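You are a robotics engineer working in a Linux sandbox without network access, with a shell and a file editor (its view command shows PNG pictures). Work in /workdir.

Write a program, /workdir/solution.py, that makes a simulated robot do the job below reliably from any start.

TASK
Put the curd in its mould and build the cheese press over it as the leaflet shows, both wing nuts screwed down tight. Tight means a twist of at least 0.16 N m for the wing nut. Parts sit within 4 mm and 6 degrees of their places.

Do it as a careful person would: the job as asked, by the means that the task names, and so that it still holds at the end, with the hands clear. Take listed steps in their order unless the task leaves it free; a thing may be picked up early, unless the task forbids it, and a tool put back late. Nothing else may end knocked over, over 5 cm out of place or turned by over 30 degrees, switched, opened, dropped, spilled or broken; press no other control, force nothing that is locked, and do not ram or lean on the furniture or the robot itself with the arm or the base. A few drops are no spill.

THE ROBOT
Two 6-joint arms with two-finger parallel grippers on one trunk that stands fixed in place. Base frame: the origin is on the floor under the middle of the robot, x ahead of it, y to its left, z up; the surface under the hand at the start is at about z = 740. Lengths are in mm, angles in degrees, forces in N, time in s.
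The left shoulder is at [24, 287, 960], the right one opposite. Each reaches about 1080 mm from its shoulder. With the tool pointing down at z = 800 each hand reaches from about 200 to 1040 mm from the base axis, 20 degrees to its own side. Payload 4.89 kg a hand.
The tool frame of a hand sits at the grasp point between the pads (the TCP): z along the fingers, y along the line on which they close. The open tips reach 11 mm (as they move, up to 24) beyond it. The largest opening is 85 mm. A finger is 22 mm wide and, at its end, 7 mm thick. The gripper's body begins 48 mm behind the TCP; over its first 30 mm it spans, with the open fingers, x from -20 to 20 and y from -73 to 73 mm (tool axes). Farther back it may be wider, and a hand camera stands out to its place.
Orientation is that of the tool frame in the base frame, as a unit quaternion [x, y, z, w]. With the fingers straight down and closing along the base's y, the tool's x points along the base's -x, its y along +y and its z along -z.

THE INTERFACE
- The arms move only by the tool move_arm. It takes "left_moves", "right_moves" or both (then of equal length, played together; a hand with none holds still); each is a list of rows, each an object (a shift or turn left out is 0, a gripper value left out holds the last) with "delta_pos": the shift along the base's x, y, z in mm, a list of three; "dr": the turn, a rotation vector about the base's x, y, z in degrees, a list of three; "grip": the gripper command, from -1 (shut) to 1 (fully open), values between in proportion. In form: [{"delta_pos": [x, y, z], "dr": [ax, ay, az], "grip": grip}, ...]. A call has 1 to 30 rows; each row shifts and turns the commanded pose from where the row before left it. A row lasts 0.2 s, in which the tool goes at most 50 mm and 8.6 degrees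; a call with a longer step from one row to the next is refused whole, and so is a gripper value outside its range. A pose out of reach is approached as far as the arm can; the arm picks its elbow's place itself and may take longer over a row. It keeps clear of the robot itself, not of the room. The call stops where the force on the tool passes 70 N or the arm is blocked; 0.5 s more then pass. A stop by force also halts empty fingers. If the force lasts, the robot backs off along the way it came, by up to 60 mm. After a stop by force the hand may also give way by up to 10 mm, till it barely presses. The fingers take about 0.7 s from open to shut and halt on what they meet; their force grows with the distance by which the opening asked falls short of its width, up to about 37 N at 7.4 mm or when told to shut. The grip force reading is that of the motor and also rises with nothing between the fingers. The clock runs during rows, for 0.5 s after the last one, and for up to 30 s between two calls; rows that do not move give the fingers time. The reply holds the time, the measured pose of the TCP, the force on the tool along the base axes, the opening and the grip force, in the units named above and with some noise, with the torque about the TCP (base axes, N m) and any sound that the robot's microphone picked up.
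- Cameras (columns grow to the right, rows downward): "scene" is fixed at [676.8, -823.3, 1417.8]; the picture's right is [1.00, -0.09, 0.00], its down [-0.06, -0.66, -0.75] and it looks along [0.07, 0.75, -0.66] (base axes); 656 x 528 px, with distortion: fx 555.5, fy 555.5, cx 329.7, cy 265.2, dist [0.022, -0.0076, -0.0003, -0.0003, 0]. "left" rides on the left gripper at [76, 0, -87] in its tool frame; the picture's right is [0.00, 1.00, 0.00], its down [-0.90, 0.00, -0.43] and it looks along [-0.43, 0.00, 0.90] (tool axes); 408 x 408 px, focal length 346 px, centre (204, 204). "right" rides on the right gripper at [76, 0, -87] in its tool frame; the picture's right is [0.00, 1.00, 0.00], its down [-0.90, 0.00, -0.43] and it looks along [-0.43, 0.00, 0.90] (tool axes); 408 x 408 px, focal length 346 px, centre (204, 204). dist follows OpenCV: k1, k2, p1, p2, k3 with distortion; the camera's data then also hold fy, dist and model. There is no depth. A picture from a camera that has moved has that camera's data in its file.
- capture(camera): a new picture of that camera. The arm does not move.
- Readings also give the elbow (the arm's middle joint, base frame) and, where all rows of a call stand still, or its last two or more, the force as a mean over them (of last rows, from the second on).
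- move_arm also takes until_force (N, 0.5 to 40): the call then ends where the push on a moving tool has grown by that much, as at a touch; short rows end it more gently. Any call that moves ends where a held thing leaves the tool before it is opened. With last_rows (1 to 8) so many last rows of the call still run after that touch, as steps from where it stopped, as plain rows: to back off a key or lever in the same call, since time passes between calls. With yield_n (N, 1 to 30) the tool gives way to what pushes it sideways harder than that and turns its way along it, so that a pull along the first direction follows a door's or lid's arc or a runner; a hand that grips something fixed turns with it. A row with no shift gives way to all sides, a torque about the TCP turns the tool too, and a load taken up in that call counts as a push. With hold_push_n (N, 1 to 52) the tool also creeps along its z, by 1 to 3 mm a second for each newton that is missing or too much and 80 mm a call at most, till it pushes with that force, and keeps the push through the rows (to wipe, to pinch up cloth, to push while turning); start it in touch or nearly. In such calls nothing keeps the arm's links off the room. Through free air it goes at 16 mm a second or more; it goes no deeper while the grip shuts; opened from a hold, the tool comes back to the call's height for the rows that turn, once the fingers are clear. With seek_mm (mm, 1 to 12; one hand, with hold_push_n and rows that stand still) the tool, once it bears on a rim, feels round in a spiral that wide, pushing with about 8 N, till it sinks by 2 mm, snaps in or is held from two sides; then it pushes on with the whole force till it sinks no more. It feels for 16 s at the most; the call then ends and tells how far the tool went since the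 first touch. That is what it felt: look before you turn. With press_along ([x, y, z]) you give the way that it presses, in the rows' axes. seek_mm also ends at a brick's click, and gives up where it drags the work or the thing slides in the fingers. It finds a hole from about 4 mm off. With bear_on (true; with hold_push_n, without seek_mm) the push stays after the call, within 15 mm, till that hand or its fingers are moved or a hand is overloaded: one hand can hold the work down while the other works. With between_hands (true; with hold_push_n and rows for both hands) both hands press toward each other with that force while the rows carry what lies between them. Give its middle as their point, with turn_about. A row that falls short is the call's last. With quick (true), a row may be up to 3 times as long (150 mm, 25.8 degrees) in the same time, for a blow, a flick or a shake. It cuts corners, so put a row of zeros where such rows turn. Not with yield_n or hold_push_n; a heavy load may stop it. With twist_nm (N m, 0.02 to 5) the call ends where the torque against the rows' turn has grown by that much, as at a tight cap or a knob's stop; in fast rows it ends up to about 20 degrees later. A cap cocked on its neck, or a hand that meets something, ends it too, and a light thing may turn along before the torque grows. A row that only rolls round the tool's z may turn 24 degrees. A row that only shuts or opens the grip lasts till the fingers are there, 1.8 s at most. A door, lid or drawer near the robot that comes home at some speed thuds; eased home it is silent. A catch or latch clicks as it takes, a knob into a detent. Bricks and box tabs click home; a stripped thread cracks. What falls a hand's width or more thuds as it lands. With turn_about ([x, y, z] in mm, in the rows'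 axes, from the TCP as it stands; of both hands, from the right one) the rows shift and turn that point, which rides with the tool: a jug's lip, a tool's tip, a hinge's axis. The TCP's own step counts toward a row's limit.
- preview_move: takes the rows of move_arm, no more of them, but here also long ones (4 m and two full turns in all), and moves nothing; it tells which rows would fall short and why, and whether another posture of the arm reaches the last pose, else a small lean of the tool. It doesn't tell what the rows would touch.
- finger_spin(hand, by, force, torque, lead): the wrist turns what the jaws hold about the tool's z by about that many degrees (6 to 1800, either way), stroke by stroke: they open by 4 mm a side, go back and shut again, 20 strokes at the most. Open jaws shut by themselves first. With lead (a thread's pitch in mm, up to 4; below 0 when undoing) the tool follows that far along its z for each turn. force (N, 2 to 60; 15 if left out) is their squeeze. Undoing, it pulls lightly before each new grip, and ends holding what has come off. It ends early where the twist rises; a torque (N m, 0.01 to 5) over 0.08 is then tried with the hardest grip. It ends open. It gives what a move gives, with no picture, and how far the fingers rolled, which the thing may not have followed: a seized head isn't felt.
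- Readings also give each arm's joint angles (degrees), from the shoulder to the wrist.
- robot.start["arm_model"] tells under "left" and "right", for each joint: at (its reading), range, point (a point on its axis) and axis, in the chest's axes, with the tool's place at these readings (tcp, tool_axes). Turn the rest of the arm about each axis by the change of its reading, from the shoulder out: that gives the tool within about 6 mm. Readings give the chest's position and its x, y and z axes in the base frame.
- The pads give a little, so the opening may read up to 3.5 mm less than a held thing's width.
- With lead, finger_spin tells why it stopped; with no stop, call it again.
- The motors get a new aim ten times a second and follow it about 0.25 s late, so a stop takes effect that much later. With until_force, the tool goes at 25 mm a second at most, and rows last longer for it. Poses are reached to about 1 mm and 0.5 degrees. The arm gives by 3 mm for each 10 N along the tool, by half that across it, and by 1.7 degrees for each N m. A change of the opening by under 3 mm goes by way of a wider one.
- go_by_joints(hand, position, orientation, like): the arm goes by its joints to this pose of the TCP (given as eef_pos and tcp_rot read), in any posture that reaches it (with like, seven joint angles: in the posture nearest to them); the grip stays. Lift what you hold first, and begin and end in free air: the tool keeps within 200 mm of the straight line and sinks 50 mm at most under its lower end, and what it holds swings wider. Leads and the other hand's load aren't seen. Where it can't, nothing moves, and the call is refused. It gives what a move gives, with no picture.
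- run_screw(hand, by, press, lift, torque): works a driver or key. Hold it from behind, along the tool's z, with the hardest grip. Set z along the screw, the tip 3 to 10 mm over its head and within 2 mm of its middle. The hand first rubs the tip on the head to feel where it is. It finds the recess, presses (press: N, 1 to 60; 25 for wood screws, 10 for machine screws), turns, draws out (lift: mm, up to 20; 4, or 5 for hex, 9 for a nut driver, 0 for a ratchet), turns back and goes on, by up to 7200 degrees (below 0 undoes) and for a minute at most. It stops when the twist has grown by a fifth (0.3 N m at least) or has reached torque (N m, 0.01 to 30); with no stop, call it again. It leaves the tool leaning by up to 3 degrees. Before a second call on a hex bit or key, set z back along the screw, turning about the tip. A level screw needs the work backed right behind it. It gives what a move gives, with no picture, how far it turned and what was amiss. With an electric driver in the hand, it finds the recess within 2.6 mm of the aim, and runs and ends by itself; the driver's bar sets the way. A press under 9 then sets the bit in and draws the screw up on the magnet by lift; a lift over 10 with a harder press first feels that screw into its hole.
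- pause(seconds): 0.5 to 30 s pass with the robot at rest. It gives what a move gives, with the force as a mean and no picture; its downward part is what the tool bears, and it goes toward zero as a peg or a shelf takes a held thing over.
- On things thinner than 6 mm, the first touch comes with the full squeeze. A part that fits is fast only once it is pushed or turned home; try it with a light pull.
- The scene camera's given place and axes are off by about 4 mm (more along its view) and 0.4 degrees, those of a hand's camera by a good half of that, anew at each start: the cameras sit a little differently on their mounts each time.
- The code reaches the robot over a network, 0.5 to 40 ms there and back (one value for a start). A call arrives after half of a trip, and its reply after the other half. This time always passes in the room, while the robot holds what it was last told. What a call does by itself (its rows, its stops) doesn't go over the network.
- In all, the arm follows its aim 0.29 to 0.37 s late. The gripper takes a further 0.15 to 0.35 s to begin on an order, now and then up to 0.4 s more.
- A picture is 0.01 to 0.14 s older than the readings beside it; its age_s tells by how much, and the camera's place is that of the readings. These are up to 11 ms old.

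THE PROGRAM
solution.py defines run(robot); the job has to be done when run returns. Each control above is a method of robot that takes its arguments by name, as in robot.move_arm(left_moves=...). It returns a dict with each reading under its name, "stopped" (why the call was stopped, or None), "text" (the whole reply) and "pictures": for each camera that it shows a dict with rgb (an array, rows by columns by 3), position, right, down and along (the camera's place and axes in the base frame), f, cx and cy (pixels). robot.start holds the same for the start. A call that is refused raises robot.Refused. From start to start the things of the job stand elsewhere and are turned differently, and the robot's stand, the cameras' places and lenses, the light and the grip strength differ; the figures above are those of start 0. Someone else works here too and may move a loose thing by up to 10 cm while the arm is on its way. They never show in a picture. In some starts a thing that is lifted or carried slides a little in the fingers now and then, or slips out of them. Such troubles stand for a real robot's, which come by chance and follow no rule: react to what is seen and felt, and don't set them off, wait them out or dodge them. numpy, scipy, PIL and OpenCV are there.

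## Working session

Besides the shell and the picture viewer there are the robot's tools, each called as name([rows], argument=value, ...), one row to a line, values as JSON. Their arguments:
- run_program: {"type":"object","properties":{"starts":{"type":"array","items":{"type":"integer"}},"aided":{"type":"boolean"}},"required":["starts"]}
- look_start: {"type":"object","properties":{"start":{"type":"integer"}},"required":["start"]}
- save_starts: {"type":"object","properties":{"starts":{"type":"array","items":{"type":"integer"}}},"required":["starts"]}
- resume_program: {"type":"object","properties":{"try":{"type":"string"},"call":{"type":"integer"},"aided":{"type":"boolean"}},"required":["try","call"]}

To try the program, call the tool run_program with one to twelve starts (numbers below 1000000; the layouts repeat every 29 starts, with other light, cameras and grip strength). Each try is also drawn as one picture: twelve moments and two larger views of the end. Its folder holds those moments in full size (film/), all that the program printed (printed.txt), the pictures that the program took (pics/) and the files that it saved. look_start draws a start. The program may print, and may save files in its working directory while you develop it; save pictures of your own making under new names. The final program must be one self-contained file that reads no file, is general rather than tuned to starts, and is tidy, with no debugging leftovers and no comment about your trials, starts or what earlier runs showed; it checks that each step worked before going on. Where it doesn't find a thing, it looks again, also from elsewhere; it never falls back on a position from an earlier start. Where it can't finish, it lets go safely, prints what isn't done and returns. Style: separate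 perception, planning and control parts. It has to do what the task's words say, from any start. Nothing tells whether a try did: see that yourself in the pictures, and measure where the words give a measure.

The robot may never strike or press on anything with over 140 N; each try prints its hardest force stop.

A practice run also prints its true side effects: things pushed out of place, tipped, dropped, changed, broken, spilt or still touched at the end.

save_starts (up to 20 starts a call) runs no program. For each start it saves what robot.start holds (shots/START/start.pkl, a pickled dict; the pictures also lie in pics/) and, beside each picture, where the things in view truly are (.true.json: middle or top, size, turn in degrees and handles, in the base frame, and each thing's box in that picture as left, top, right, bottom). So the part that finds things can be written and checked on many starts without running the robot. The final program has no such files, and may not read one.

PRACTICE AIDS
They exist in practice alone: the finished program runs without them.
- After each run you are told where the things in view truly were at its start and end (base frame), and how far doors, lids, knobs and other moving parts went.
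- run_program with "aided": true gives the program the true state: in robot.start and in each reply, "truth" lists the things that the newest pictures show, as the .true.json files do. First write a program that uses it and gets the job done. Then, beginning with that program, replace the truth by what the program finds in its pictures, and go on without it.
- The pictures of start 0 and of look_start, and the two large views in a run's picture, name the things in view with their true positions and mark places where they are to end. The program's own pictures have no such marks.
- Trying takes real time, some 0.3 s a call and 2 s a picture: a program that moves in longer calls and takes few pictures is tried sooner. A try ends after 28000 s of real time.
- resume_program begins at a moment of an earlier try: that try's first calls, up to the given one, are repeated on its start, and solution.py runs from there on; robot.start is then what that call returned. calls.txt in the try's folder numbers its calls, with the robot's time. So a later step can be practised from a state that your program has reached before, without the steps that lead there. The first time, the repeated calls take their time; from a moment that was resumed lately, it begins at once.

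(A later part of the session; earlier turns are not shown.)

```bash
cd /workdir && cat src/a_head.py src/b_cat.py
```

```text
"""Builds a cheese press over the curd, as the leaflet shows.

The file has five parts: geometry, the catalogue of the press's parts, perception (pictures to
poses), planning (poses to grasps, viewpoints and routes) and control (the arms and the job).
Lengths are in mm, angles in degrees, forces in N; a pose is a 4 x 4 matrix in the base frame.
"""
from dataclasses import dataclass
from functools import lru_cache
from itertools import product

import cv2
import numpy as np
from scipy import ndimage
from scipy.spatial import ConvexHull
from scipy.spatial.transform import Rotation

# ------------------------------------------------------------------------------------------------
# Geometry
# ------------------------------------------------------------------------------------------------

X, Y, UP = np.eye(3)
FLAT = np.array([1.0, 1.0, 0.0])


def unit(v):
    v = np.asarray(v, float)
    return v / np.maximum(np.linalg.norm(v, axis=-1, keepdims=True), 1e-9)


def spin(axis, degrees):
    return Rotation.from_rotvec(unit(axis) * degrees, degrees=True).as_matrix()


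def turn_between(before, after):
    """The rotation vector that takes one attitude into another."""
    return Rotation.from_matrix(after @ before.T).as_rotvec(degrees=True)


def heading(degrees):
    return np.array([np.cos(np.radians(degrees)), np.sin(np.radians(degrees)), 0.0])


def bearing(v):
    return np.degrees(np.arctan2(v[1], v[0]))


def angle(a, b):
    return np.degrees(np.arccos(np.clip(unit(a) @ unit(b), -1, 1)))


def apart(a, b):
    """The distance between points as seen from above."""
    return np.linalg.norm(np.asarray(a)[..., :2] - np.asarray(b)[..., :2], axis=-1)


def wrap(degrees, period=360):
    return (degrees + period / 2) % period - period / 2


def pose(attitude=np.eye(3), position=(0, 0, 0)):
    T = np.eye(4)
    T[:3, :3], T[:3, 3] = attitude, position
    return T


def shifted(T, by):
    return pose(T[:3, :3], T[:3, 3] + by)


def backed(tool, by):
    """The tool's pose after it has drawn back along its fingers."""
    return shifted(tool, -by * tool[:3, 2])


def turned(T, attitude, about):
    """The pose T after a turn about a point."""
    return pose(attitude @ T[:3, :3], about + attitude @ (T[:3, 3] - about))


def place(T, points):
    return np.asarray(points, float) @ T[:3, :3].T + T[:3, 3]


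def inverse(T):
    return pose(T[:3, :3].T, -T[:3, :3].T @ T[:3, 3])


def down(yaw):
    """The tool pointing down; at yaw 0 its camera is on the side of the robot."""
    return spin(UP, yaw) @ np.diag([-1.0, 1.0, -1.0])


def lathe(*profile, at=(0, 0), sides=36):
    """The corners of a turned shape with the given (radius, height) profile."""
    rim = np.array([heading(360 * i / sides) for i in range(sides)])
    return np.concatenate([rim * radius + [*at, z] for radius, z in profile])


def block(xs, ys, zs):
    return np.array(list(product(xs, ys, zs)), float)


class Solid:
    """A shape made of convex pieces, with sample points along all of its edges.

    marks are circles drawn on level faces: (radius, height, +1 on top or -1 below, x).
    A hollow solid is open at its top, so that what stands inside can be seen through there.
    """

    def __init__(self, pieces, marks=(), spacing=4.0, hollow=False):
        self.pieces, self.hollow, self.planes, samples = pieces, hollow, [], []
        for corners in pieces:
            hull = ConvexHull(corners)
            self.planes.append(np.unique(hull.equations.round(5), axis=0))
            for one, neighbours in enumerate(hull.neighbors):
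                for other in neighbours[neighbours > one]:
                    faces = hull.equations[[one, other]]
                    if faces[0, :3] @ faces[1, :3] < 0.9999:
                        ends = np.intersect1d(hull.simplices[one], hull.simplices[other])
                        samples += self._along(*corners[ends], faces, spacing)
        for radius, z, side, x in marks:
            rim = lathe((radius / 0.99, z), at=(x, 0), sides=22)
            for a, b in zip(rim, np.roll(rim, 1, axis=0)):
                samples += self._along(a, b, np.array([[0, 0, side, -side * z]] * 2), 99)
        self.points, self.tangents, self.faces, self.lengths = map(np.array, zip(*samples))
        bend = np.sum(self.faces[:, 0, :3] * self.faces[:, 1, :3], axis=1)
        self.sharp = (bend < 0.85) | (bend > 0.9999)
        self.outward = unit(self.faces[:, :, :3].sum(axis=1))
        self.corners = np.concatenate(pieces)
        self.middle = (self.corners.min(axis=0) + self.corners.max(axis=0)) / 2
        self.half = self.corners.max(axis=0) - self.middle
        self.radius = np.linalg.norm(self.corners - self.middle, axis=1).max()

    @staticmethod
    def _along(a, b, faces, spacing):
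        length = np.linalg.norm(b - a)
        count = max(1, round(length / spacing))
        return [(a + (b - a) * (i + 0.5) / count, (b - a) / length, faces, length / count)
                for i in range(count)]

    def edges_seen(self, eyes):
        """For eyes in the solid's frame: which samples are on its outline, and which on creases."""
        facing = (eyes @ self.faces.reshape(-1, 4)[:, :3].T + self.faces[..., 3].ravel()) > 0
        one, other = facing[..., 0::2], facing[..., 1::2]
        return one ^ other, one & other & self.sharp

    def distance(self, points, limit):
        """About how near the points come to the solid (in its frame), if nearer than limit."""
        points = points[np.all(np.abs(points - self.middle) < self.half + limit, axis=1)]
        return min((points @ planes[:, :3].T + planes[:, 3]).max(axis=1).min(initial=limit)
                   for planes in self.planes)

    def hides(self, points, eye):
        """Which of the points the solid hides from the eye (all in the solid's frame)."""
        hidden = np.zeros(len(points), bool)
        for planes in self.planes:
            start = points @ planes[:, :3].T + planes[:, 3] + 0.4
            slope = (eye - points) @ planes[:, :3].T
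            cross = -start / np.where(np.abs(slope) < 1e-9, 1e-9, slope)
            enter = np.where(slope < 0, cross, 0).max(axis=1)
            leave = np.where(slope >= 0, cross, np.inf)
            crossed = enter < np.minimum(leave.min(axis=1), 1)
            if self.hollow:
                crossed &= (enter > 0) | (planes[leave.argmin(axis=1), 2] < 0.99)
            hidden |= crossed
        return hidden



# ------------------------------------------------------------------------------------------------
# Catalogue: the parts (origin in the middle of the underside, z up), the hand and the leaflet
# ------------------------------------------------------------------------------------------------

TABLE = 740.0
ROD_X, ROD_TOP, PEG_SHOULDER = 77.0, 219.0, 18.0
LEVELS = np.array([0, 10, 16, PEG_SHOULDER])  # table, peg board, bar, peg


@dataclass(eq=False)
class Kind:
    name: str
    colour: str
    solid: Solid
    round: bool = True
    reversible: bool = False


def wing(side):
    outline = [(6.5, 1.5), (10.5, 3.5), (21, 14.5), (20.5, 22), (13.5, 22), (6.5, 12)]
    return np.array([(side * x, y, z) for x, z in outline for y in (-1.8, 1.8)])


def bore(radius, top, bottom=0, x=0):
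    return [(radius, top, 1, x), (radius, bottom, -1, x)]


BASE = Kind("base", "dark wood", Solid(
    [block((-104.6, 104.6), (-61.6, 61.6), (1, 34))]
    + [lathe((4, 34), (4, ROD_TOP), at=(x, 0), sides=12) for x in (-ROD_X, ROD_X)],
    [(44.5, 36.5, 1, 0), (48.5, 36.5, 1, 0)], 5), round=False)
BOARD = Kind("peg board", "dark wood", Solid(
    [block((-99.5, 99.5), (-49.5, 49.5), (0, 10))]), round=False)
PEG = Kind("peg", "dark wood", Solid(
    [lathe((8, 10), (8, PEG_SHOULDER), sides=12), lathe((3, PEG_SHOULDER), (3, 24), sides=8)]))
PEG_PLACES = block((-65, 0, 65), (-26, 26), (0,))
SAUCER = Kind("saucer", "grey", Solid([lathe((36, 0), (59, 12))], hollow=True))
PAN = Kind("pan", "grey", Solid([lathe((42, 0), (52, 21))], hollow=True))
MOULD = Kind("mould", "grey", Solid(
    [lathe((34.5, 0), (34.5, 74))], [(31.5, 74, 1, 0)], hollow=True))
CURD = Kind("curd", "cream", Solid(
    [lathe((24, 0), (28.5, 5), (28.5, 49), (24, 54))]), reversible=True)
FOLLOWER = Kind("follower", "pale wood", Solid(
    [lathe((28.6, 0), (29.4, 12)), lathe((7, 12), (7, 30), (5, 33), sides=18)], spacing=3))
PUSHER = Kind("pusher", "blue", Solid(
    [lathe((23, 0), (23, 36))], bore(7.3, 36), 3), reversible=True)
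BAR = Kind("bar", "pale wood", Solid(
    [block((-98, 98), (-16, 16), (0, 16))], bore(4.4, 16, x=-ROD_X) + bore(4.4, 16, x=ROD_X)),
    round=False, reversible=True)
SPRING = Kind("spring", "red", Solid(
    [lathe((8.5, 0.5), (8.5, 27.5), sides=24)], bore(5.5, 27.5, 0.5), 2), reversible=True)
WASHER = Kind("washer", "grey", Solid(
    [lathe((12.5, 0), (12.5, 5))], bore(4.2, 5), 2.5), reversible=True)
NUT = Kind("wing nut", "brass", Solid(
    [lathe((8, 0), (8, 12), sides=24), wing(1), wing(-1)], bore(3.6, 12), 2), round=False)
PITCH = 1.25


@dataclass(eq=False)
class Thing:
    kind: Kind
    pose: np.ndarray
    quality: float = 0.0

    @property
    def middle(self):
        return place(self.pose, self.kind.solid.middle)

    @property
    def corners(self):
        return place(self.pose, self.kind.solid.corners)

    @property
    def tilt(self):
        return angle(self.pose[:3, 2], UP)

    @property
    def flipped(self):
        """The pose with the other end up."""
        return turned(self.pose, spin(self.pose[:3, 0], 180), self.middle)

    def distance(self, points, limit):
        return self.kind.solid.distance(place(inverse(self.pose), points), limit)

    def gap(self, other, limit):
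        """About how much air there is between two things, if less than limit."""
        sizes = self.kind.solid.radius + other.kind.solid.radius
        if np.linalg.norm(self.middle - other.middle) > sizes + limit:
            return limit
        return min(a.kind.solid.distance(place(inverse(a.pose) @ b.pose, b.kind.solid.points), limit)
                   for a, b in ((self, other), (other, self)))


@dataclass(eq=False)
class Seat:
    """A step of the leaflet. Heights are above the table: level is that of the part's underside
    in its place, entry that of the rim or tip which it has to get past."""
    kind: Kind
    level: float
    entry: float
    x: float = 0.0
    centred_on: Kind = BASE
    tips_above: float = 0.0
    part: Thing = None

    @property
    def on_rod(self):
        return self.entry == ROD_TOP


def leaflet():
    """The steps in their order."""
    def pair(kind, level, **more):
        return [Seat(kind, level, ROD_TOP, x, **more) for x in (-ROD_X, ROD_X)]

    return [Seat(PAN, 34, 38), Seat(MOULD, 38, 56),
            Seat(CURD, 42, 112, centred_on=MOULD, tips_above=114),
            Seat(FOLLOWER, 96, 112, centred_on=MOULD), Seat(PUSHER, 108, 129, centred_on=FOLLOWER),
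            Seat(BAR, 144, ROD_TOP), *pair(SPRING, 160), Seat(BAR, 188, ROD_TOP),
            *pair(WASHER, 204, tips_above=205), *pair(NUT, 209)]


MOUNT = pose(spin(Y, -25.47) @ spin(UP, 90), (76, 0, -86.7))
WIDE_OPEN = 85.0


def tip_reach(opening):
    """How far the finger tips stand out beyond the TCP at this opening."""
    return -32.8 + np.sqrt(57.0 ** 2 - (opening / 2 - 5.8) ** 2)


def finger_pieces(opening):
    """The pads and knuckles at this opening, as convex pieces in the tool frame."""
    half, tip = opening / 2, tip_reach(opening)
    pad = np.concatenate([block((-11, 11), (half, half + 7), (tip,)),
                          block((-11, 11), (half, half + 12.5), (tip - 7, tip - 38))])
    knuckle = np.concatenate([block((-14, 14), (half, half + 15), (tip - 34,)),
                              block((-20, 20), (half - 4, half + 31), (tip - 45,)),
                              block((-20, 20), (half - 4, 45 + 0.33 * opening), (-48, -78))])
    return [piece * [1, side, 1] for piece in (pad, knuckle) for side in (1, -1)]


@lru_cache(maxsize=None)
def hand(opening):
    """The whole hand with its camera, at an opening in whole mm."""
    body = [block((-22, 22), (-45, 45), (-48, -98)), lathe((42, -96), (42, -205), sides=12),
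            block((20, 100), (-18, 18), (-76, -115)), block((-58, -20), (-18, 18), (-78, -120))]
    return Kind("hand", "grey", Solid(finger_pieces(opening) + body, spacing=7))


PADS = Kind("open pads", "grey", Solid(
    [np.concatenate([block((11,), (44, 49.1), (-26.7, 10.8)),
                     block((-11,), (42.5, 49.1), (-26.7, 10.8))]) * [1, side, 1]
     for side in (1, -1)], spacing=1.5))
```

```bash
cd /workdir && cat src/c_see.py src/c_tfind.py
```

```text
# ------------------------------------------------------------------------------------------------
# Perception
# ------------------------------------------------------------------------------------------------

# Each colour is a stretch in the plane of log(red / green) and log(blue / green), both taken
# relative to the table top, which cancels the light and the camera's colour cast.
COLOURS = {
    "table": ((0.0, 0.02), (-0.02, -0.12)),
    "grey": ((0.18, 0.2), (0.24, -0.05)),
    "cream": ((0.26, -0.16), (0.29, -0.36)),
    "pale wood": ((0.43, -0.2), (0.54, -0.35)),
    "dark wood": ((0.44, 0.0), (0.68, -0.36)),
    "brass": ((0.38, -0.46), (0.62, -1.15)),
    "red": ((0.95, 0.1), (2.2, 0.05)),
    "blue": ((-0.1, 0.5), (-0.5, 0.7)),
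}


# How far a pose may stray in a fit: along its own axes and about them.
RESTING = np.array([20, 20, 0.01, 0.01, 0.01, 10])
UPRIGHT = np.array([5, 5, 3, 0.01, 0.01, 10])
SLIDING = np.array([0.01, 0.01, 6, 0.01, 0.01, 0.01])
LOOSE = np.array([5.0, 5, 5, 10, 10, 10])
MOUNTED = np.array([2.0, 2, 2, 0.3, 0.3, 0.3])


def lookup(image, uv):
    """The image's values at pixel positions of any shape."""
    flat = uv.reshape(-1, 2).astype(np.float32)
    rows = np.resize(flat, (-(-len(flat) // 1024), 1024, 2))
    values = cv2.remap(image, rows, None, cv2.INTER_LINEAR, borderMode=cv2.BORDER_REPLICATE)
    return values.reshape(-1, *image.shape[2:])[:len(flat)].reshape(*uv.shape[:-1], *image.shape[2:])


def blank(mask, uv):
    """Zeroes the mask within the hull of the pixels and a margin around it."""
    outline = cv2.convexHull(uv.round().astype(np.int32))
    cv2.fillConvexPoly(mask, outline, 0)
    cv2.polylines(mask, [outline], True, 0, 13)


class Camera:
    """What is learnt about a hand camera: its true mount on the tool and the colour of the table."""

    def __init__(self):
        self.mount = MOUNT
        self.table_colour = None

    def learn_colour(self, views):
        pixels = np.concatenate([view.rgb[view.clear > 0] for view in views])
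        green = pixels[(pixels[:, 1] > 1.12 * pixels[:, 0]) & (pixels[:, 1] > 0.8 * pixels[:, 2])]
        self.table_colour = np.median(green[green[:, 1] >= np.percentile(green[:, 1], 25)], axis=0)


class View:
    """One picture of a hand camera, with the tool's pose and opening when it was taken."""

    def __init__(self, picture, camera, tool, opening):
        self.rgb, self.camera, self.tool = picture["rgb"].astype(np.float32), camera, tool
        self.focal, self.centre = picture["f"], np.array([picture["cx"], picture["cy"]]) - 0.5
        self.clear = np.zeros(self.rgb.shape[:2], np.float32)
        self.clear[2:-2, 2:-2] = 1
        for piece in finger_pieces(opening):
            blank(self.clear, self.project(place(tool, piece)))
        red, green, blue = np.moveaxis(cv2.GaussianBlur(self.rgb, (0, 0), 0.7), -1, 0)
        self.texture = np.dstack([(red + green + blue) / 3, 1.5 * (red - green), 1.5 * (blue - green)])
        self._shares = None

    @property
    def eye(self):
        return self.tool @ self.camera.mount

    def project(self, points):
        local = place(inverse(self.eye), points)
        return local[..., :2] / np.maximum(local[..., 2:], 5) * self.focal + self.centre

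    def shows(self, point, radius):
        """Whether some of a ball lies within the picture."""
        local = place(inverse(self.eye), point)
        return np.abs(local[:2]).max() < local[2] * self.centre[0] / self.focal + 1.2 * radius

    def share(self, colour):
        """For each pixel, how surely it has this colour (0 to 1)."""
        if self._shares is None:
            smooth = cv2.GaussianBlur(self.rgb, (0, 0), 0.8)
            logs = np.log((smooth + 4) / (self.camera.table_colour + 4))
            chroma = logs[..., [0, 2]] - logs[..., 1:2]
            spread = 0.06 + 1.5 / (smooth.mean(axis=2) + 4)
            misses = []
            for a, b in np.array(list(COLOURS.values()), np.float32):
                along = np.clip((chroma - a) @ (b - a) / ((b - a) @ (b - a)), 0, 1)
                misses.append(np.sum((chroma - a - along[..., None] * (b - a)) ** 2, axis=2))
            odds = np.exp((np.min(misses, axis=0) - misses) / (2 * spread ** 2))
            self._shares = dict(zip(COLOURS, (odds / odds.sum(axis=0)).astype(np.float32)))
        return self._shares[colour]

    def across(self, points, tangents, outward):
        """Pixels of edge points, the edges' outward normals there, and pixels per mm along them."""
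        uv = self.project(points)
        along = self.project(points + tangents) - uv
        normals = unit(along)[:, ::-1] * [1, -1]
        side = np.sum(normals * (self.project(points + outward) - uv), axis=1, keepdims=True)
        return uv, np.where(side < 0, -normals, normals), np.linalg.norm(along, axis=1)

    def edges_near(self, uv, normals, span):
        """The offset and the strength of the likeliest edge across each point, within span."""
        steps = np.arange(-round(2 * span) - 2, round(2 * span) + 3) / 2
        lines = uv[:, None] + steps[:, None] * normals[:, None]
        aside = normals[:, None, ::-1] * [1, -1]
        profile = sum(lookup(self.texture, lines + k * aside) for k in (-1, 0, 1)) / 3
        change = np.linalg.norm(profile[:, 2:] - profile[:, :-2], axis=2)
        change /= profile[..., 0].mean(axis=1, keepdims=True) + 25
        before, here, after = change[:, :-2], change[:, 1:-1], change[:, 2:]
        peaks = np.where((here >= before) & (here > after), here, 0)
        best = np.argmax(np.sqrt(peaks) * np.exp(-0.7 * (steps[2:-2] / span) ** 2), axis=1)
        a, b, c = (values[np.arange(len(uv)), best] for values in (before, here, after))
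        fraction = np.clip((a - c) / np.minimum(2 * (a - 2 * b + c), -1e-6), -0.5, 0.5)
        return steps[2:-2][best] + 0.5 * fraction, peaks[np.arange(len(uv)), best]


def visible_edges(thing, view, others=()):
    """Indices of the thing's edge samples that the view shows, and which are on the outline."""
    solid, eye = thing.kind.solid, view.eye[:3, 3]
    outline, crease = solid.edges_seen(place(inverse(thing.pose), eye))
    shown = np.flatnonzero(outline | crease)
    if thing.kind is PADS:
        return shown[np.abs(solid.tangents[shown, 0]) < 0.5], None
    shown = shown[lookup(view.clear, view.project(place(thing.pose, solid.points[shown]))) > 0.9]
    ray = unit(thing.middle - eye)
    for other in [thing] + [other for other in others if other is not thing]:
        miss = np.linalg.norm(np.cross(other.middle - eye, ray))
        if len(shown) and miss < 1.3 * (solid.radius + other.kind.solid.radius):
            points = place(inverse(other.pose) @ thing.pose, solid.points[shown])
            shown = shown[~other.kind.solid.hides(points, place(inverse(other.pose), eye))]
    return shown, outline[shown]


def zoom(thing, view):
    """By how much to widen tolerances in pixels for a thing that is seen from close by."""
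    distance = np.linalg.norm(thing.middle - view.eye[:3, 3])
    return 1.0 if thing.kind is PADS else max(1.0, 0.6 * view.focal / distance)


def measure_edges(thing, view, shown, span):
    """World points, pixels, normals, weights, offsets and strengths of the edges in a view."""
    solid, attitude = thing.kind.solid, thing.pose[:3, :3]
    points = place(thing.pose, solid.points[shown])
    uv, normals, scale = view.across(points, solid.tangents[shown] @ attitude.T,
                                     solid.outward[shown] @ attitude.T)
    weights = np.minimum(solid.lengths[shown] * scale / 4, 1.5)
    return (points, uv, normals, weights) + view.edges_near(uv, normals, span)


def painted(solid):
    """Which edge samples have the kind's colour: all but those of the base's steel rods."""
    return solid.points[:, 2] < 80


def nudged(T, twist, about=(0, 0, 0)):
    """The pose T after a small shift and turn (radians), both in its own frame."""
    step = turned(np.eye(4), Rotation.from_rotvec(twist[3:]).as_matrix(), np.asarray(about, float))
    return T @ shifted(step, twist[:3])


def fit(things, views, slack, others=(), spans=(7, 5, 4, 3, 2, 2), cameras=()):
    """Moves the things till their edges lie on the pictures' edges, and grades the result.

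    slack is how far each may stray along (mm) and about (degrees) its own axes. The mounts of
    the cameras that are named are corrected along with the poses.
    """
    prior = np.concatenate([slack] * len(things) + [MOUNTED] * len(cameras))
    prior = prior * np.resize([1, 1, 1] + [np.pi / 180] * 3, len(prior))
    strayed = np.zeros(len(prior))
    sights = [(thing, view) for thing, view in product(things, views)
              if view.shows(thing.middle, thing.kind.solid.radius)]
    sights += [(Thing(PADS, view.tool), view) for view in views if view.camera in cameras]
    for span in spans:
        lhs, rhs = np.diag(prior ** -2.0), -strayed * prior ** -2.0
        for thing, view in sights:
            shown, _ = visible_edges(thing, view, others)
            if len(shown) < 6:
                continue
            wide = span * zoom(thing, view)
            points, uv, normals, weights, offsets, strengths = measure_edges(thing, view, shown, wide)
            local = place(inverse(view.eye), points)
            pull = np.column_stack([normals * view.focal, np.sum(normals * (view.centre - uv), axis=1)])
            pull /= local[:, 2:]
            rows = np.zeros((len(shown), len(prior)))
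            if thing in things:
                own = pull @ view.eye[:3, :3].T @ thing.pose[:3, :3]
                levers = thing.kind.solid.points[shown] - thing.kind.solid.middle
                i = 6 * things.index(thing)
                rows[:, i:i + 6] = np.hstack([own, np.cross(levers, own)])
            if view.camera in cameras:
                j = 6 * (len(things) + cameras.index(view.camera))
                rows[:, j:j + 6] = -np.hstack([pull, np.cross(local, pull)])
            weights = weights * np.minimum(strengths / 0.12, 1) / (1 + (2.5 * offsets / wide) ** 2)
            weights *= (span / wide) ** 2
            lhs += rows.T @ (rows * weights[:, None])
            rhs += rows.T @ (offsets * weights)
        step = np.linalg.solve(lhs, rhs)
        strayed += step
        for thing, twist in zip(things, step.reshape(-1, 6)):
            thing.pose = nudged(thing.pose, twist, thing.kind.solid.middle)
        for camera, twist in zip(cameras, step.reshape(-1, 6)[len(things):]):
            camera.mount = nudged(camera.mount, twist)
    for thing in things:
        thing.quality = grade(thing, views, others)


def grade(thing, views, others=()):
    """How well the pictures bear out the thing at its pose (0 to 1), by edges and by colour."""
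    edges, colours = np.array([0.0, 3.0]), np.array([0.0, 1.0])
    for view in views:
        shown, outline = visible_edges(thing, view, others)
        if len(shown) >= 6:
            wide = 2 * zoom(thing, view)
            _, uv, normals, weights, offsets, strengths = measure_edges(thing, view, shown, wide)
            found = np.minimum(strengths / 0.1, 1) * np.exp(-(offsets / (0.75 * wide)) ** 2)
            inside = lookup(view.share(thing.kind.colour), uv - 1.25 * wide * normals)
            outline = outline & painted(thing.kind.solid)[shown]
            edges += found @ weights, weights.sum()
            colours += inside @ (weights * outline), weights @ outline
    return edges[0] / edges[1] * min(1.0, colours[0] / colours[1] / 0.6)


def find_pads(view):
    """Shifts the camera's mount till the open pads are drawn on their picture."""
    pads = Thing(PADS, view.tool)
    shown, _ = visible_edges(pads, view)
    points, _, normals, *_ = measure_edges(pads, view, shown, 2)
    shifts = block(*[np.arange(-8, 8.1, 0.8)] * 3)
    uv = view.project(points - shifts[:, None])
    grey = np.log(view.texture[..., 0] + 20)
    contrast = np.abs(lookup(grey, uv + 1.5 * normals) - lookup(grey, uv - 1.5 * normals))
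    ends = np.abs(PADS.solid.tangents[shown, 1]) > 0.5
    best = shifts[np.argmax(np.minimum(contrast, 0.4) @ (1 + 2 * ends))]
    view.camera.mount = inverse(view.tool) @ shifted(view.eye, best)




CHANCE = np.random.default_rng(0)
CELL = 3.0
AREA = np.dstack(np.meshgrid(np.arange(380, 1250, CELL), np.arange(-720, 780, CELL), [TABLE],
                             indexing="ij"))


def colour_at(points, views, colour):
    """The mean share of the colour at the points' pixels, and how many views show each point."""
    total, count = 0.0, 0.0
    for view in views:
        uv = view.project(points)
        shown = lookup(view.clear, uv)
        total, count = total + shown * lookup(view.share(colour), uv), count + shown
    return total / np.maximum(count, 0.5), count


def footprint(corners, shape, origin):
    """The cells of a grid that lie under a convex piece."""
    cells = np.zeros(shape, np.uint8)
    outline = cv2.convexHull((16 * (corners[:, 1::-1] - origin[1::-1]) / CELL).round().astype(np.int32))
    return cv2.fillConvexPoly(cells, outline, 1, shift=4) > 0


def spot(kind, views, allowed, raised=0.0):
    """The upright poses where the views show most of the kind's colour and shape, best first."""
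    body = kind.solid.pieces[0]
    picture, _ = colour_at(AREA + UP * (raised + body[:, 2].max()), views, kind.colour)
    size = int(np.linalg.norm(body[:, :2], axis=1).max() / CELL) + 7
    yaws = np.arange(0, 180, 180 if kind.round or kind is NUT else 4)
    scores = []
    for yaw in yaws:
        inside = footprint(body @ spin(UP, yaw).T, (2 * size + 1,) * 2, -size * CELL * FLAT)
        distance = CELL * ndimage.distance_transform_edt(~inside)
        around = (distance > 6) & (distance < 18)
        stamp = inside / inside.sum() - around / around.sum()
        scores.append(cv2.filter2D(picture.astype(np.float32), -1, stamp))
    best, yaw = np.max(scores, axis=0) * allowed, yaws[np.argmax(scores, axis=0)]
    peaks = np.argwhere((best == ndimage.maximum_filter(best, 9)) & (best > 0.08))
    return [Thing(kind, pose(spin(UP, yaw[cell]), AREA[cell] + UP * raised), best[cell])
            for cell in sorted(map(tuple, peaks), key=lambda cell: -best[cell])]


def support(kind, attitudes, middles, view, width):
    """For many poses at once: how many of the edges the view bears out, less those it doesn't."""
    solid = kind.solid
    eyes = np.einsum("nji,nj->ni", attitudes, view.eye[:3, 3] - middles) + solid.middle
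    outline, crease = solid.edges_seen(eyes)
    used = painted(solid) & (np.arange(len(solid.points)) % 2 == 0)
    n, s = np.nonzero((outline | crease) & used)
    own = np.stack([solid.points - solid.middle, solid.tangents, solid.outward], axis=2)
    points, tangents, outward = np.moveaxis(attitudes[n] @ own[s], 2, 0)
    uv, normals, scale = view.across(points + middles[n], tangents, outward)
    inner, outer = uv - width * normals, uv + width * normals
    inside, outside = lookup(view.texture, inner), lookup(view.texture, outer)
    contrast = np.linalg.norm(inside - outside, axis=1) / (np.maximum(inside, outside)[:, 0] + 25)
    contrast = np.minimum(contrast / 0.35, 1)
    within, without = (lookup(view.share(kind.colour), side) for side in (inner, outer))
    merit = np.where(outline[n, s], (0.3 + within) * contrast + within * (1 - without) - 0.9,
                     0.5 * np.maximum(within, without) * contrast - 0.17)
    return np.bincount(n, merit * solid.lengths[s] * scale * lookup(view.clear, uv), len(middles))


def sift(kind, views, attitudes, middles, freedom, breadth):
    """Improves a crowd of guessed poses in rounds; gives the best few that differ, as Things."""
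    size = kind.solid.radius
    views = [view for view in views if view.shows(middles.mean(axis=0), size + 20)]
    for step, width in ((1.0, 4), (0.6, 3), (0.4, 2.5), (0.25, 2), (0.0, 2)):
        lowest = (attitudes[:, 2] @ (kind.solid.corners - kind.solid.middle).T).min(axis=1)
        middles[:, 2] = np.maximum(middles[:, 2], TABLE - 1 - lowest)
        merit = sum((support(kind, attitudes, middles, view, width) for view in views),
                    np.zeros(len(middles)))
        leaders, order = [], np.argsort(-merit)
        while len(order) and len(leaders) < breadth:
            leaders.append(order[0])
            alike = np.abs(np.einsum("nij,ij->nj", attitudes[order], attitudes[order[0]]))
            order = order[(alike[:, 2 * kind.round:].min(axis=1) < 0.98)
                          | (np.linalg.norm(middles[order] - middles[order[0]], axis=1) > size / 2)]
        chosen = np.repeat(leaders, 40)
        noise = CHANCE.normal(size=(len(chosen), 6)) * step * freedom
        noise[::40] = 0
        attitudes = Rotation.from_rotvec(noise[:, 3:] * 4.5 / size).as_matrix() @ attitudes[chosen]
        middles = middles[chosen] + noise[:, :3] * (1.5 + size / 25)
    return [Thing(kind, pose(attitude, middle - attitude @ kind.solid.middle))
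            for attitude, middle in zip(attitudes[::40], middles[::40])]


def locate(guess, views, others=()):
    """The upright pose near a rough guess that best explains the views."""
    reach = np.linspace(-1, 1, 15) * min(guess.kind.solid.radius, 20)
    middles = guess.middle + block(reach, reach, (0,))
    attitudes = np.repeat([guess.pose[:3, :3]], len(middles), axis=0)
    thing = sift(guess.kind, views, attitudes, middles, np.array([1, 1, 0, 0, 0, 1]), 2)[0]
    fit([thing], views, RESTING, others, spans=(4, 3, 2, 2))
    return thing


def orient(kind, views, near, others=()):
    """The pose, however it lies, that best explains the views of a thing somewhere near a point."""
    reach = np.linspace(-1, 1, 25) * (25 + kind.solid.radius / 2)
    points = block(near[0] + reach, near[1] + reach, near[2] + reach / 1.5)
    points = points[points[:, 2] > TABLE + 2]
    share, count = colour_at(points, views, kind.colour)
    odds = (share * count) ** 8 + 1e-9
    middles = points[CHANCE.choice(len(points), 6000, p=odds / odds.sum())]
    attitudes = Rotation.random(len(middles), random_state=CHANCE).as_matrix()
    upright = Rotation.from_rotvec(np.outer(CHANCE.uniform(0, np.pi, 1000), UP)).as_matrix()
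    things = sift(kind, views, attitudes, middles, np.ones(6), 40)[:16]
    things += sift(kind, views, upright, middles[:1000], np.array([1, 1, 1, 0.5, 0.5, 1]), 8)[:4]
    for thing in things:
        fit([thing], views, LOOSE, others, spans=(4, 3, 3, 2, 2))
        thing.quality -= 0.04 * max(0, TABLE - 2.5 - thing.corners[:, 2].min())
    return max(things, key=lambda thing: thing.quality)


def recognise(guess, views, others=()):
    """The pose of a thing that stands or lies near the guess; exactly upright if it is about so."""
    kind = guess.kind
    if kind is BASE:
        return locate(guess, views, others)
    thing = orient(kind, views, guess.middle, others)
    if kind.reversible and thing.tilt > 90:
        thing.pose = thing.flipped
    standing = [locate(guess, views, others)]
    if thing.tilt < 15:
        upright = Thing(kind, levelled(thing.pose, thing.middle))
        fit([upright], views, UPRIGHT, others, spans=(3, 2, 2))
        off = min(TABLE + LEVELS - upright.pose[2, 3], key=abs)
        if abs(off) < 3:
            upright.pose = shifted(upright.pose, off * UP)
            fit([upright], views, RESTING, others, spans=(2, 2))
        standing.append(upright)
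    best = max(standing, key=lambda option: option.quality)
    return best if best.quality > thing.quality - 0.04 else thing


def levelled(T, about, leaving=0.0):
    """The pose T turned the shortest way till its z axis is upright, or as far off as is left."""
    axis = np.cross(T[:3, 2], UP) + 1e-6 * T[:3, 0]
    return turned(T, spin(axis, max(0.0, angle(T[:3, 2], UP) - leaving)), about)


def footprint_holds(thing, point):
    """Whether a point is within a few mm of the thing as seen from above."""
    return thing.distance([[*point[:2], thing.pose[2, 3] + 3], [*point[:2], thing.middle[2]]], 8) < 8


class Bench:
    """What stands where: the table top, the things on it, and room left by whatever else is there.

    The maps are over the cells of AREA; inland and room are distances from the table's edge and
    from the fixtures, such as the leaflet, of which only the ground plan is known.
    """

    def __init__(self, views):
        green = [colour_at(AREA, [view], "table")[0] for view in views]
        self.bare = np.max(green, axis=0) > 0.5
        patches, _ = ndimage.label(ndimage.binary_opening(self.bare, iterations=3))
        largest = patches == np.argmax(np.bincount(patches.ravel())[1:]) + 1
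        top = footprint(AREA[largest], largest.shape, AREA[0, 0])
        self.inland = CELL * ndimage.distance_transform_edt(top)
        self.room = np.full(top.shape, 1000.0)
        self.things = []
        self.failed_grasps = []

    def all_of(self, kind):
        return [thing for thing in self.things if thing.kind is kind]

    def is_taken(self, guess):
        """Whether a known thing already accounts for the place of this one."""
        def inside(a, b):
            if a.kind.solid.hollow and a.kind.colour != b.kind.colour:
                return False
            body = a.kind.solid.planes[0]
            return (body[:, :3] @ place(inverse(a.pose), b.middle) + body[:, 3]).max() < 1

        return any(inside(thing, guess) or inside(guess, thing)
                   or (thing.kind is guess.kind and np.linalg.norm(thing.middle - guess.middle) < 15)
                   for thing in self.things if thing.kind is not PEG)

    def guesses(self, kind, views, raised=0.0):
        """Places on the table, within the arms' reach, that look like this kind of thing."""
        allowed = (self.inland > 0) & (self.room > 0) & (AREA[..., 0] < 1100)
        return spot(kind, views, allowed, raised)

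    def fresh_guesses(self, kind, views):
        """Those guesses that no known thing of the same colour accounts for."""
        alike = [thing for thing in self.things if thing.kind.colour == kind.colour and kind is not BASE]
        return [guess for guess in self.guesses(kind, views)
                if not any(footprint_holds(thing, guess.middle) for thing in alike)]

    def enter_standing(self, wanted, views):
        """Adds the best finds among things that stand upright, up to the wanted numbers."""
        finds = []
        for kind, count in wanted.items():
            if len(self.all_of(kind)) < count:
                guesses = self.guesses(kind, views, PEG_SHOULDER * (kind is WASHER))
                finds += [locate(guess, views) for guess in guesses[:3 + 2 * count]]
        for thing in sorted(finds, key=lambda thing: -thing.quality):
            needed = len(self.all_of(thing.kind)) < wanted[thing.kind]
            if needed and thing.quality > (0.62 if thing.kind is WASHER else 0.46) and not self.is_taken(thing):
                self.things.append(thing)

    def enter_fixtures(self, views):
        """Adds the board's pegs, and marks as fixtures all large things that have no name."""
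        for board in self.all_of(BOARD):
            self.things += [Thing(PEG, pose(position=at)) for at in place(board.pose, PEG_PLACES)]
        shown = np.zeros(self.bare.shape, bool)
        for view in views:
            unexplained = view.clear.copy()
            for thing in self.things:
                for piece in thing.kind.solid.pieces:
                    blank(unexplained, view.project(place(thing.pose, piece)))
            shown |= lookup(unexplained, view.project(AREA)) > 0.5
        odd = shown & ~self.bare & (self.inland > 0)
        cores = CELL * ndimage.distance_transform_edt(odd) > 21
        if cores.any():
            self.room = CELL * ndimage.distance_transform_edt(~cores) - 24

    def level_under(self, point, but):
        """The height of the highest surface below a point."""
        column = np.array([[*point[:2], z] for z in np.arange(TABLE, point[2], 3)])
        solid = [thing.corners[:len(thing.kind.solid.pieces[0]), 2].max() for thing in self.things
                 if thing is not but and len(column) and thing.distance(column, 1) < 0]
        return max([TABLE] + solid)

    def at(self, chart, points):
        """The values of one of the maps under these points."""
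        cells = np.round((points[..., :2] - AREA[0, 0, :2]) / CELL).astype(int)
        return chart[tuple(np.moveaxis(np.clip(cells, 0, np.array(chart.shape) - 1), -1, 0))]

    def room_at(self, points):
        """How far points are from the fixtures, which lean away from the robot and are not tall."""
        heights = points[:, 2] - TABLE
        room = self.at(self.room, points - 0.45 * heights[:, None] * X)
        return np.maximum(room, heights - 290)


def refit(thing, views, others):
    """A thing that should be about where it was, as the views show it."""
    again = Thing(thing.kind, thing.pose)
    others = [other for other in others if other is not thing]
    fit([again], views, RESTING if thing.tilt < 0.5 else LOOSE / 10, others, spans=(6, 4, 3, 2, 2))
    return again


def refit_held(thing, view, others):
    """The held thing as the view shows it: slid down between the pads, or else shifted anyhow."""
    others = [other for other in others if other is not thing]
    options = []
    for slide in range(0, 16, 3):
        option = Thing(thing.kind, shifted(thing.pose, -slide * UP))
        fit([option], [view], SLIDING, others, spans=(4, 3, 2))
        option.quality -= 0.006 * slide
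        options.append(option)
    slid = max(options, key=lambda option: option.quality)
    askew = Thing(thing.kind, slid.pose)
    fit([askew], [view], LOOSE, others)
    return askew if askew.quality > slid.quality + 0.1 * (thing.kind is not PAN) else slid
```

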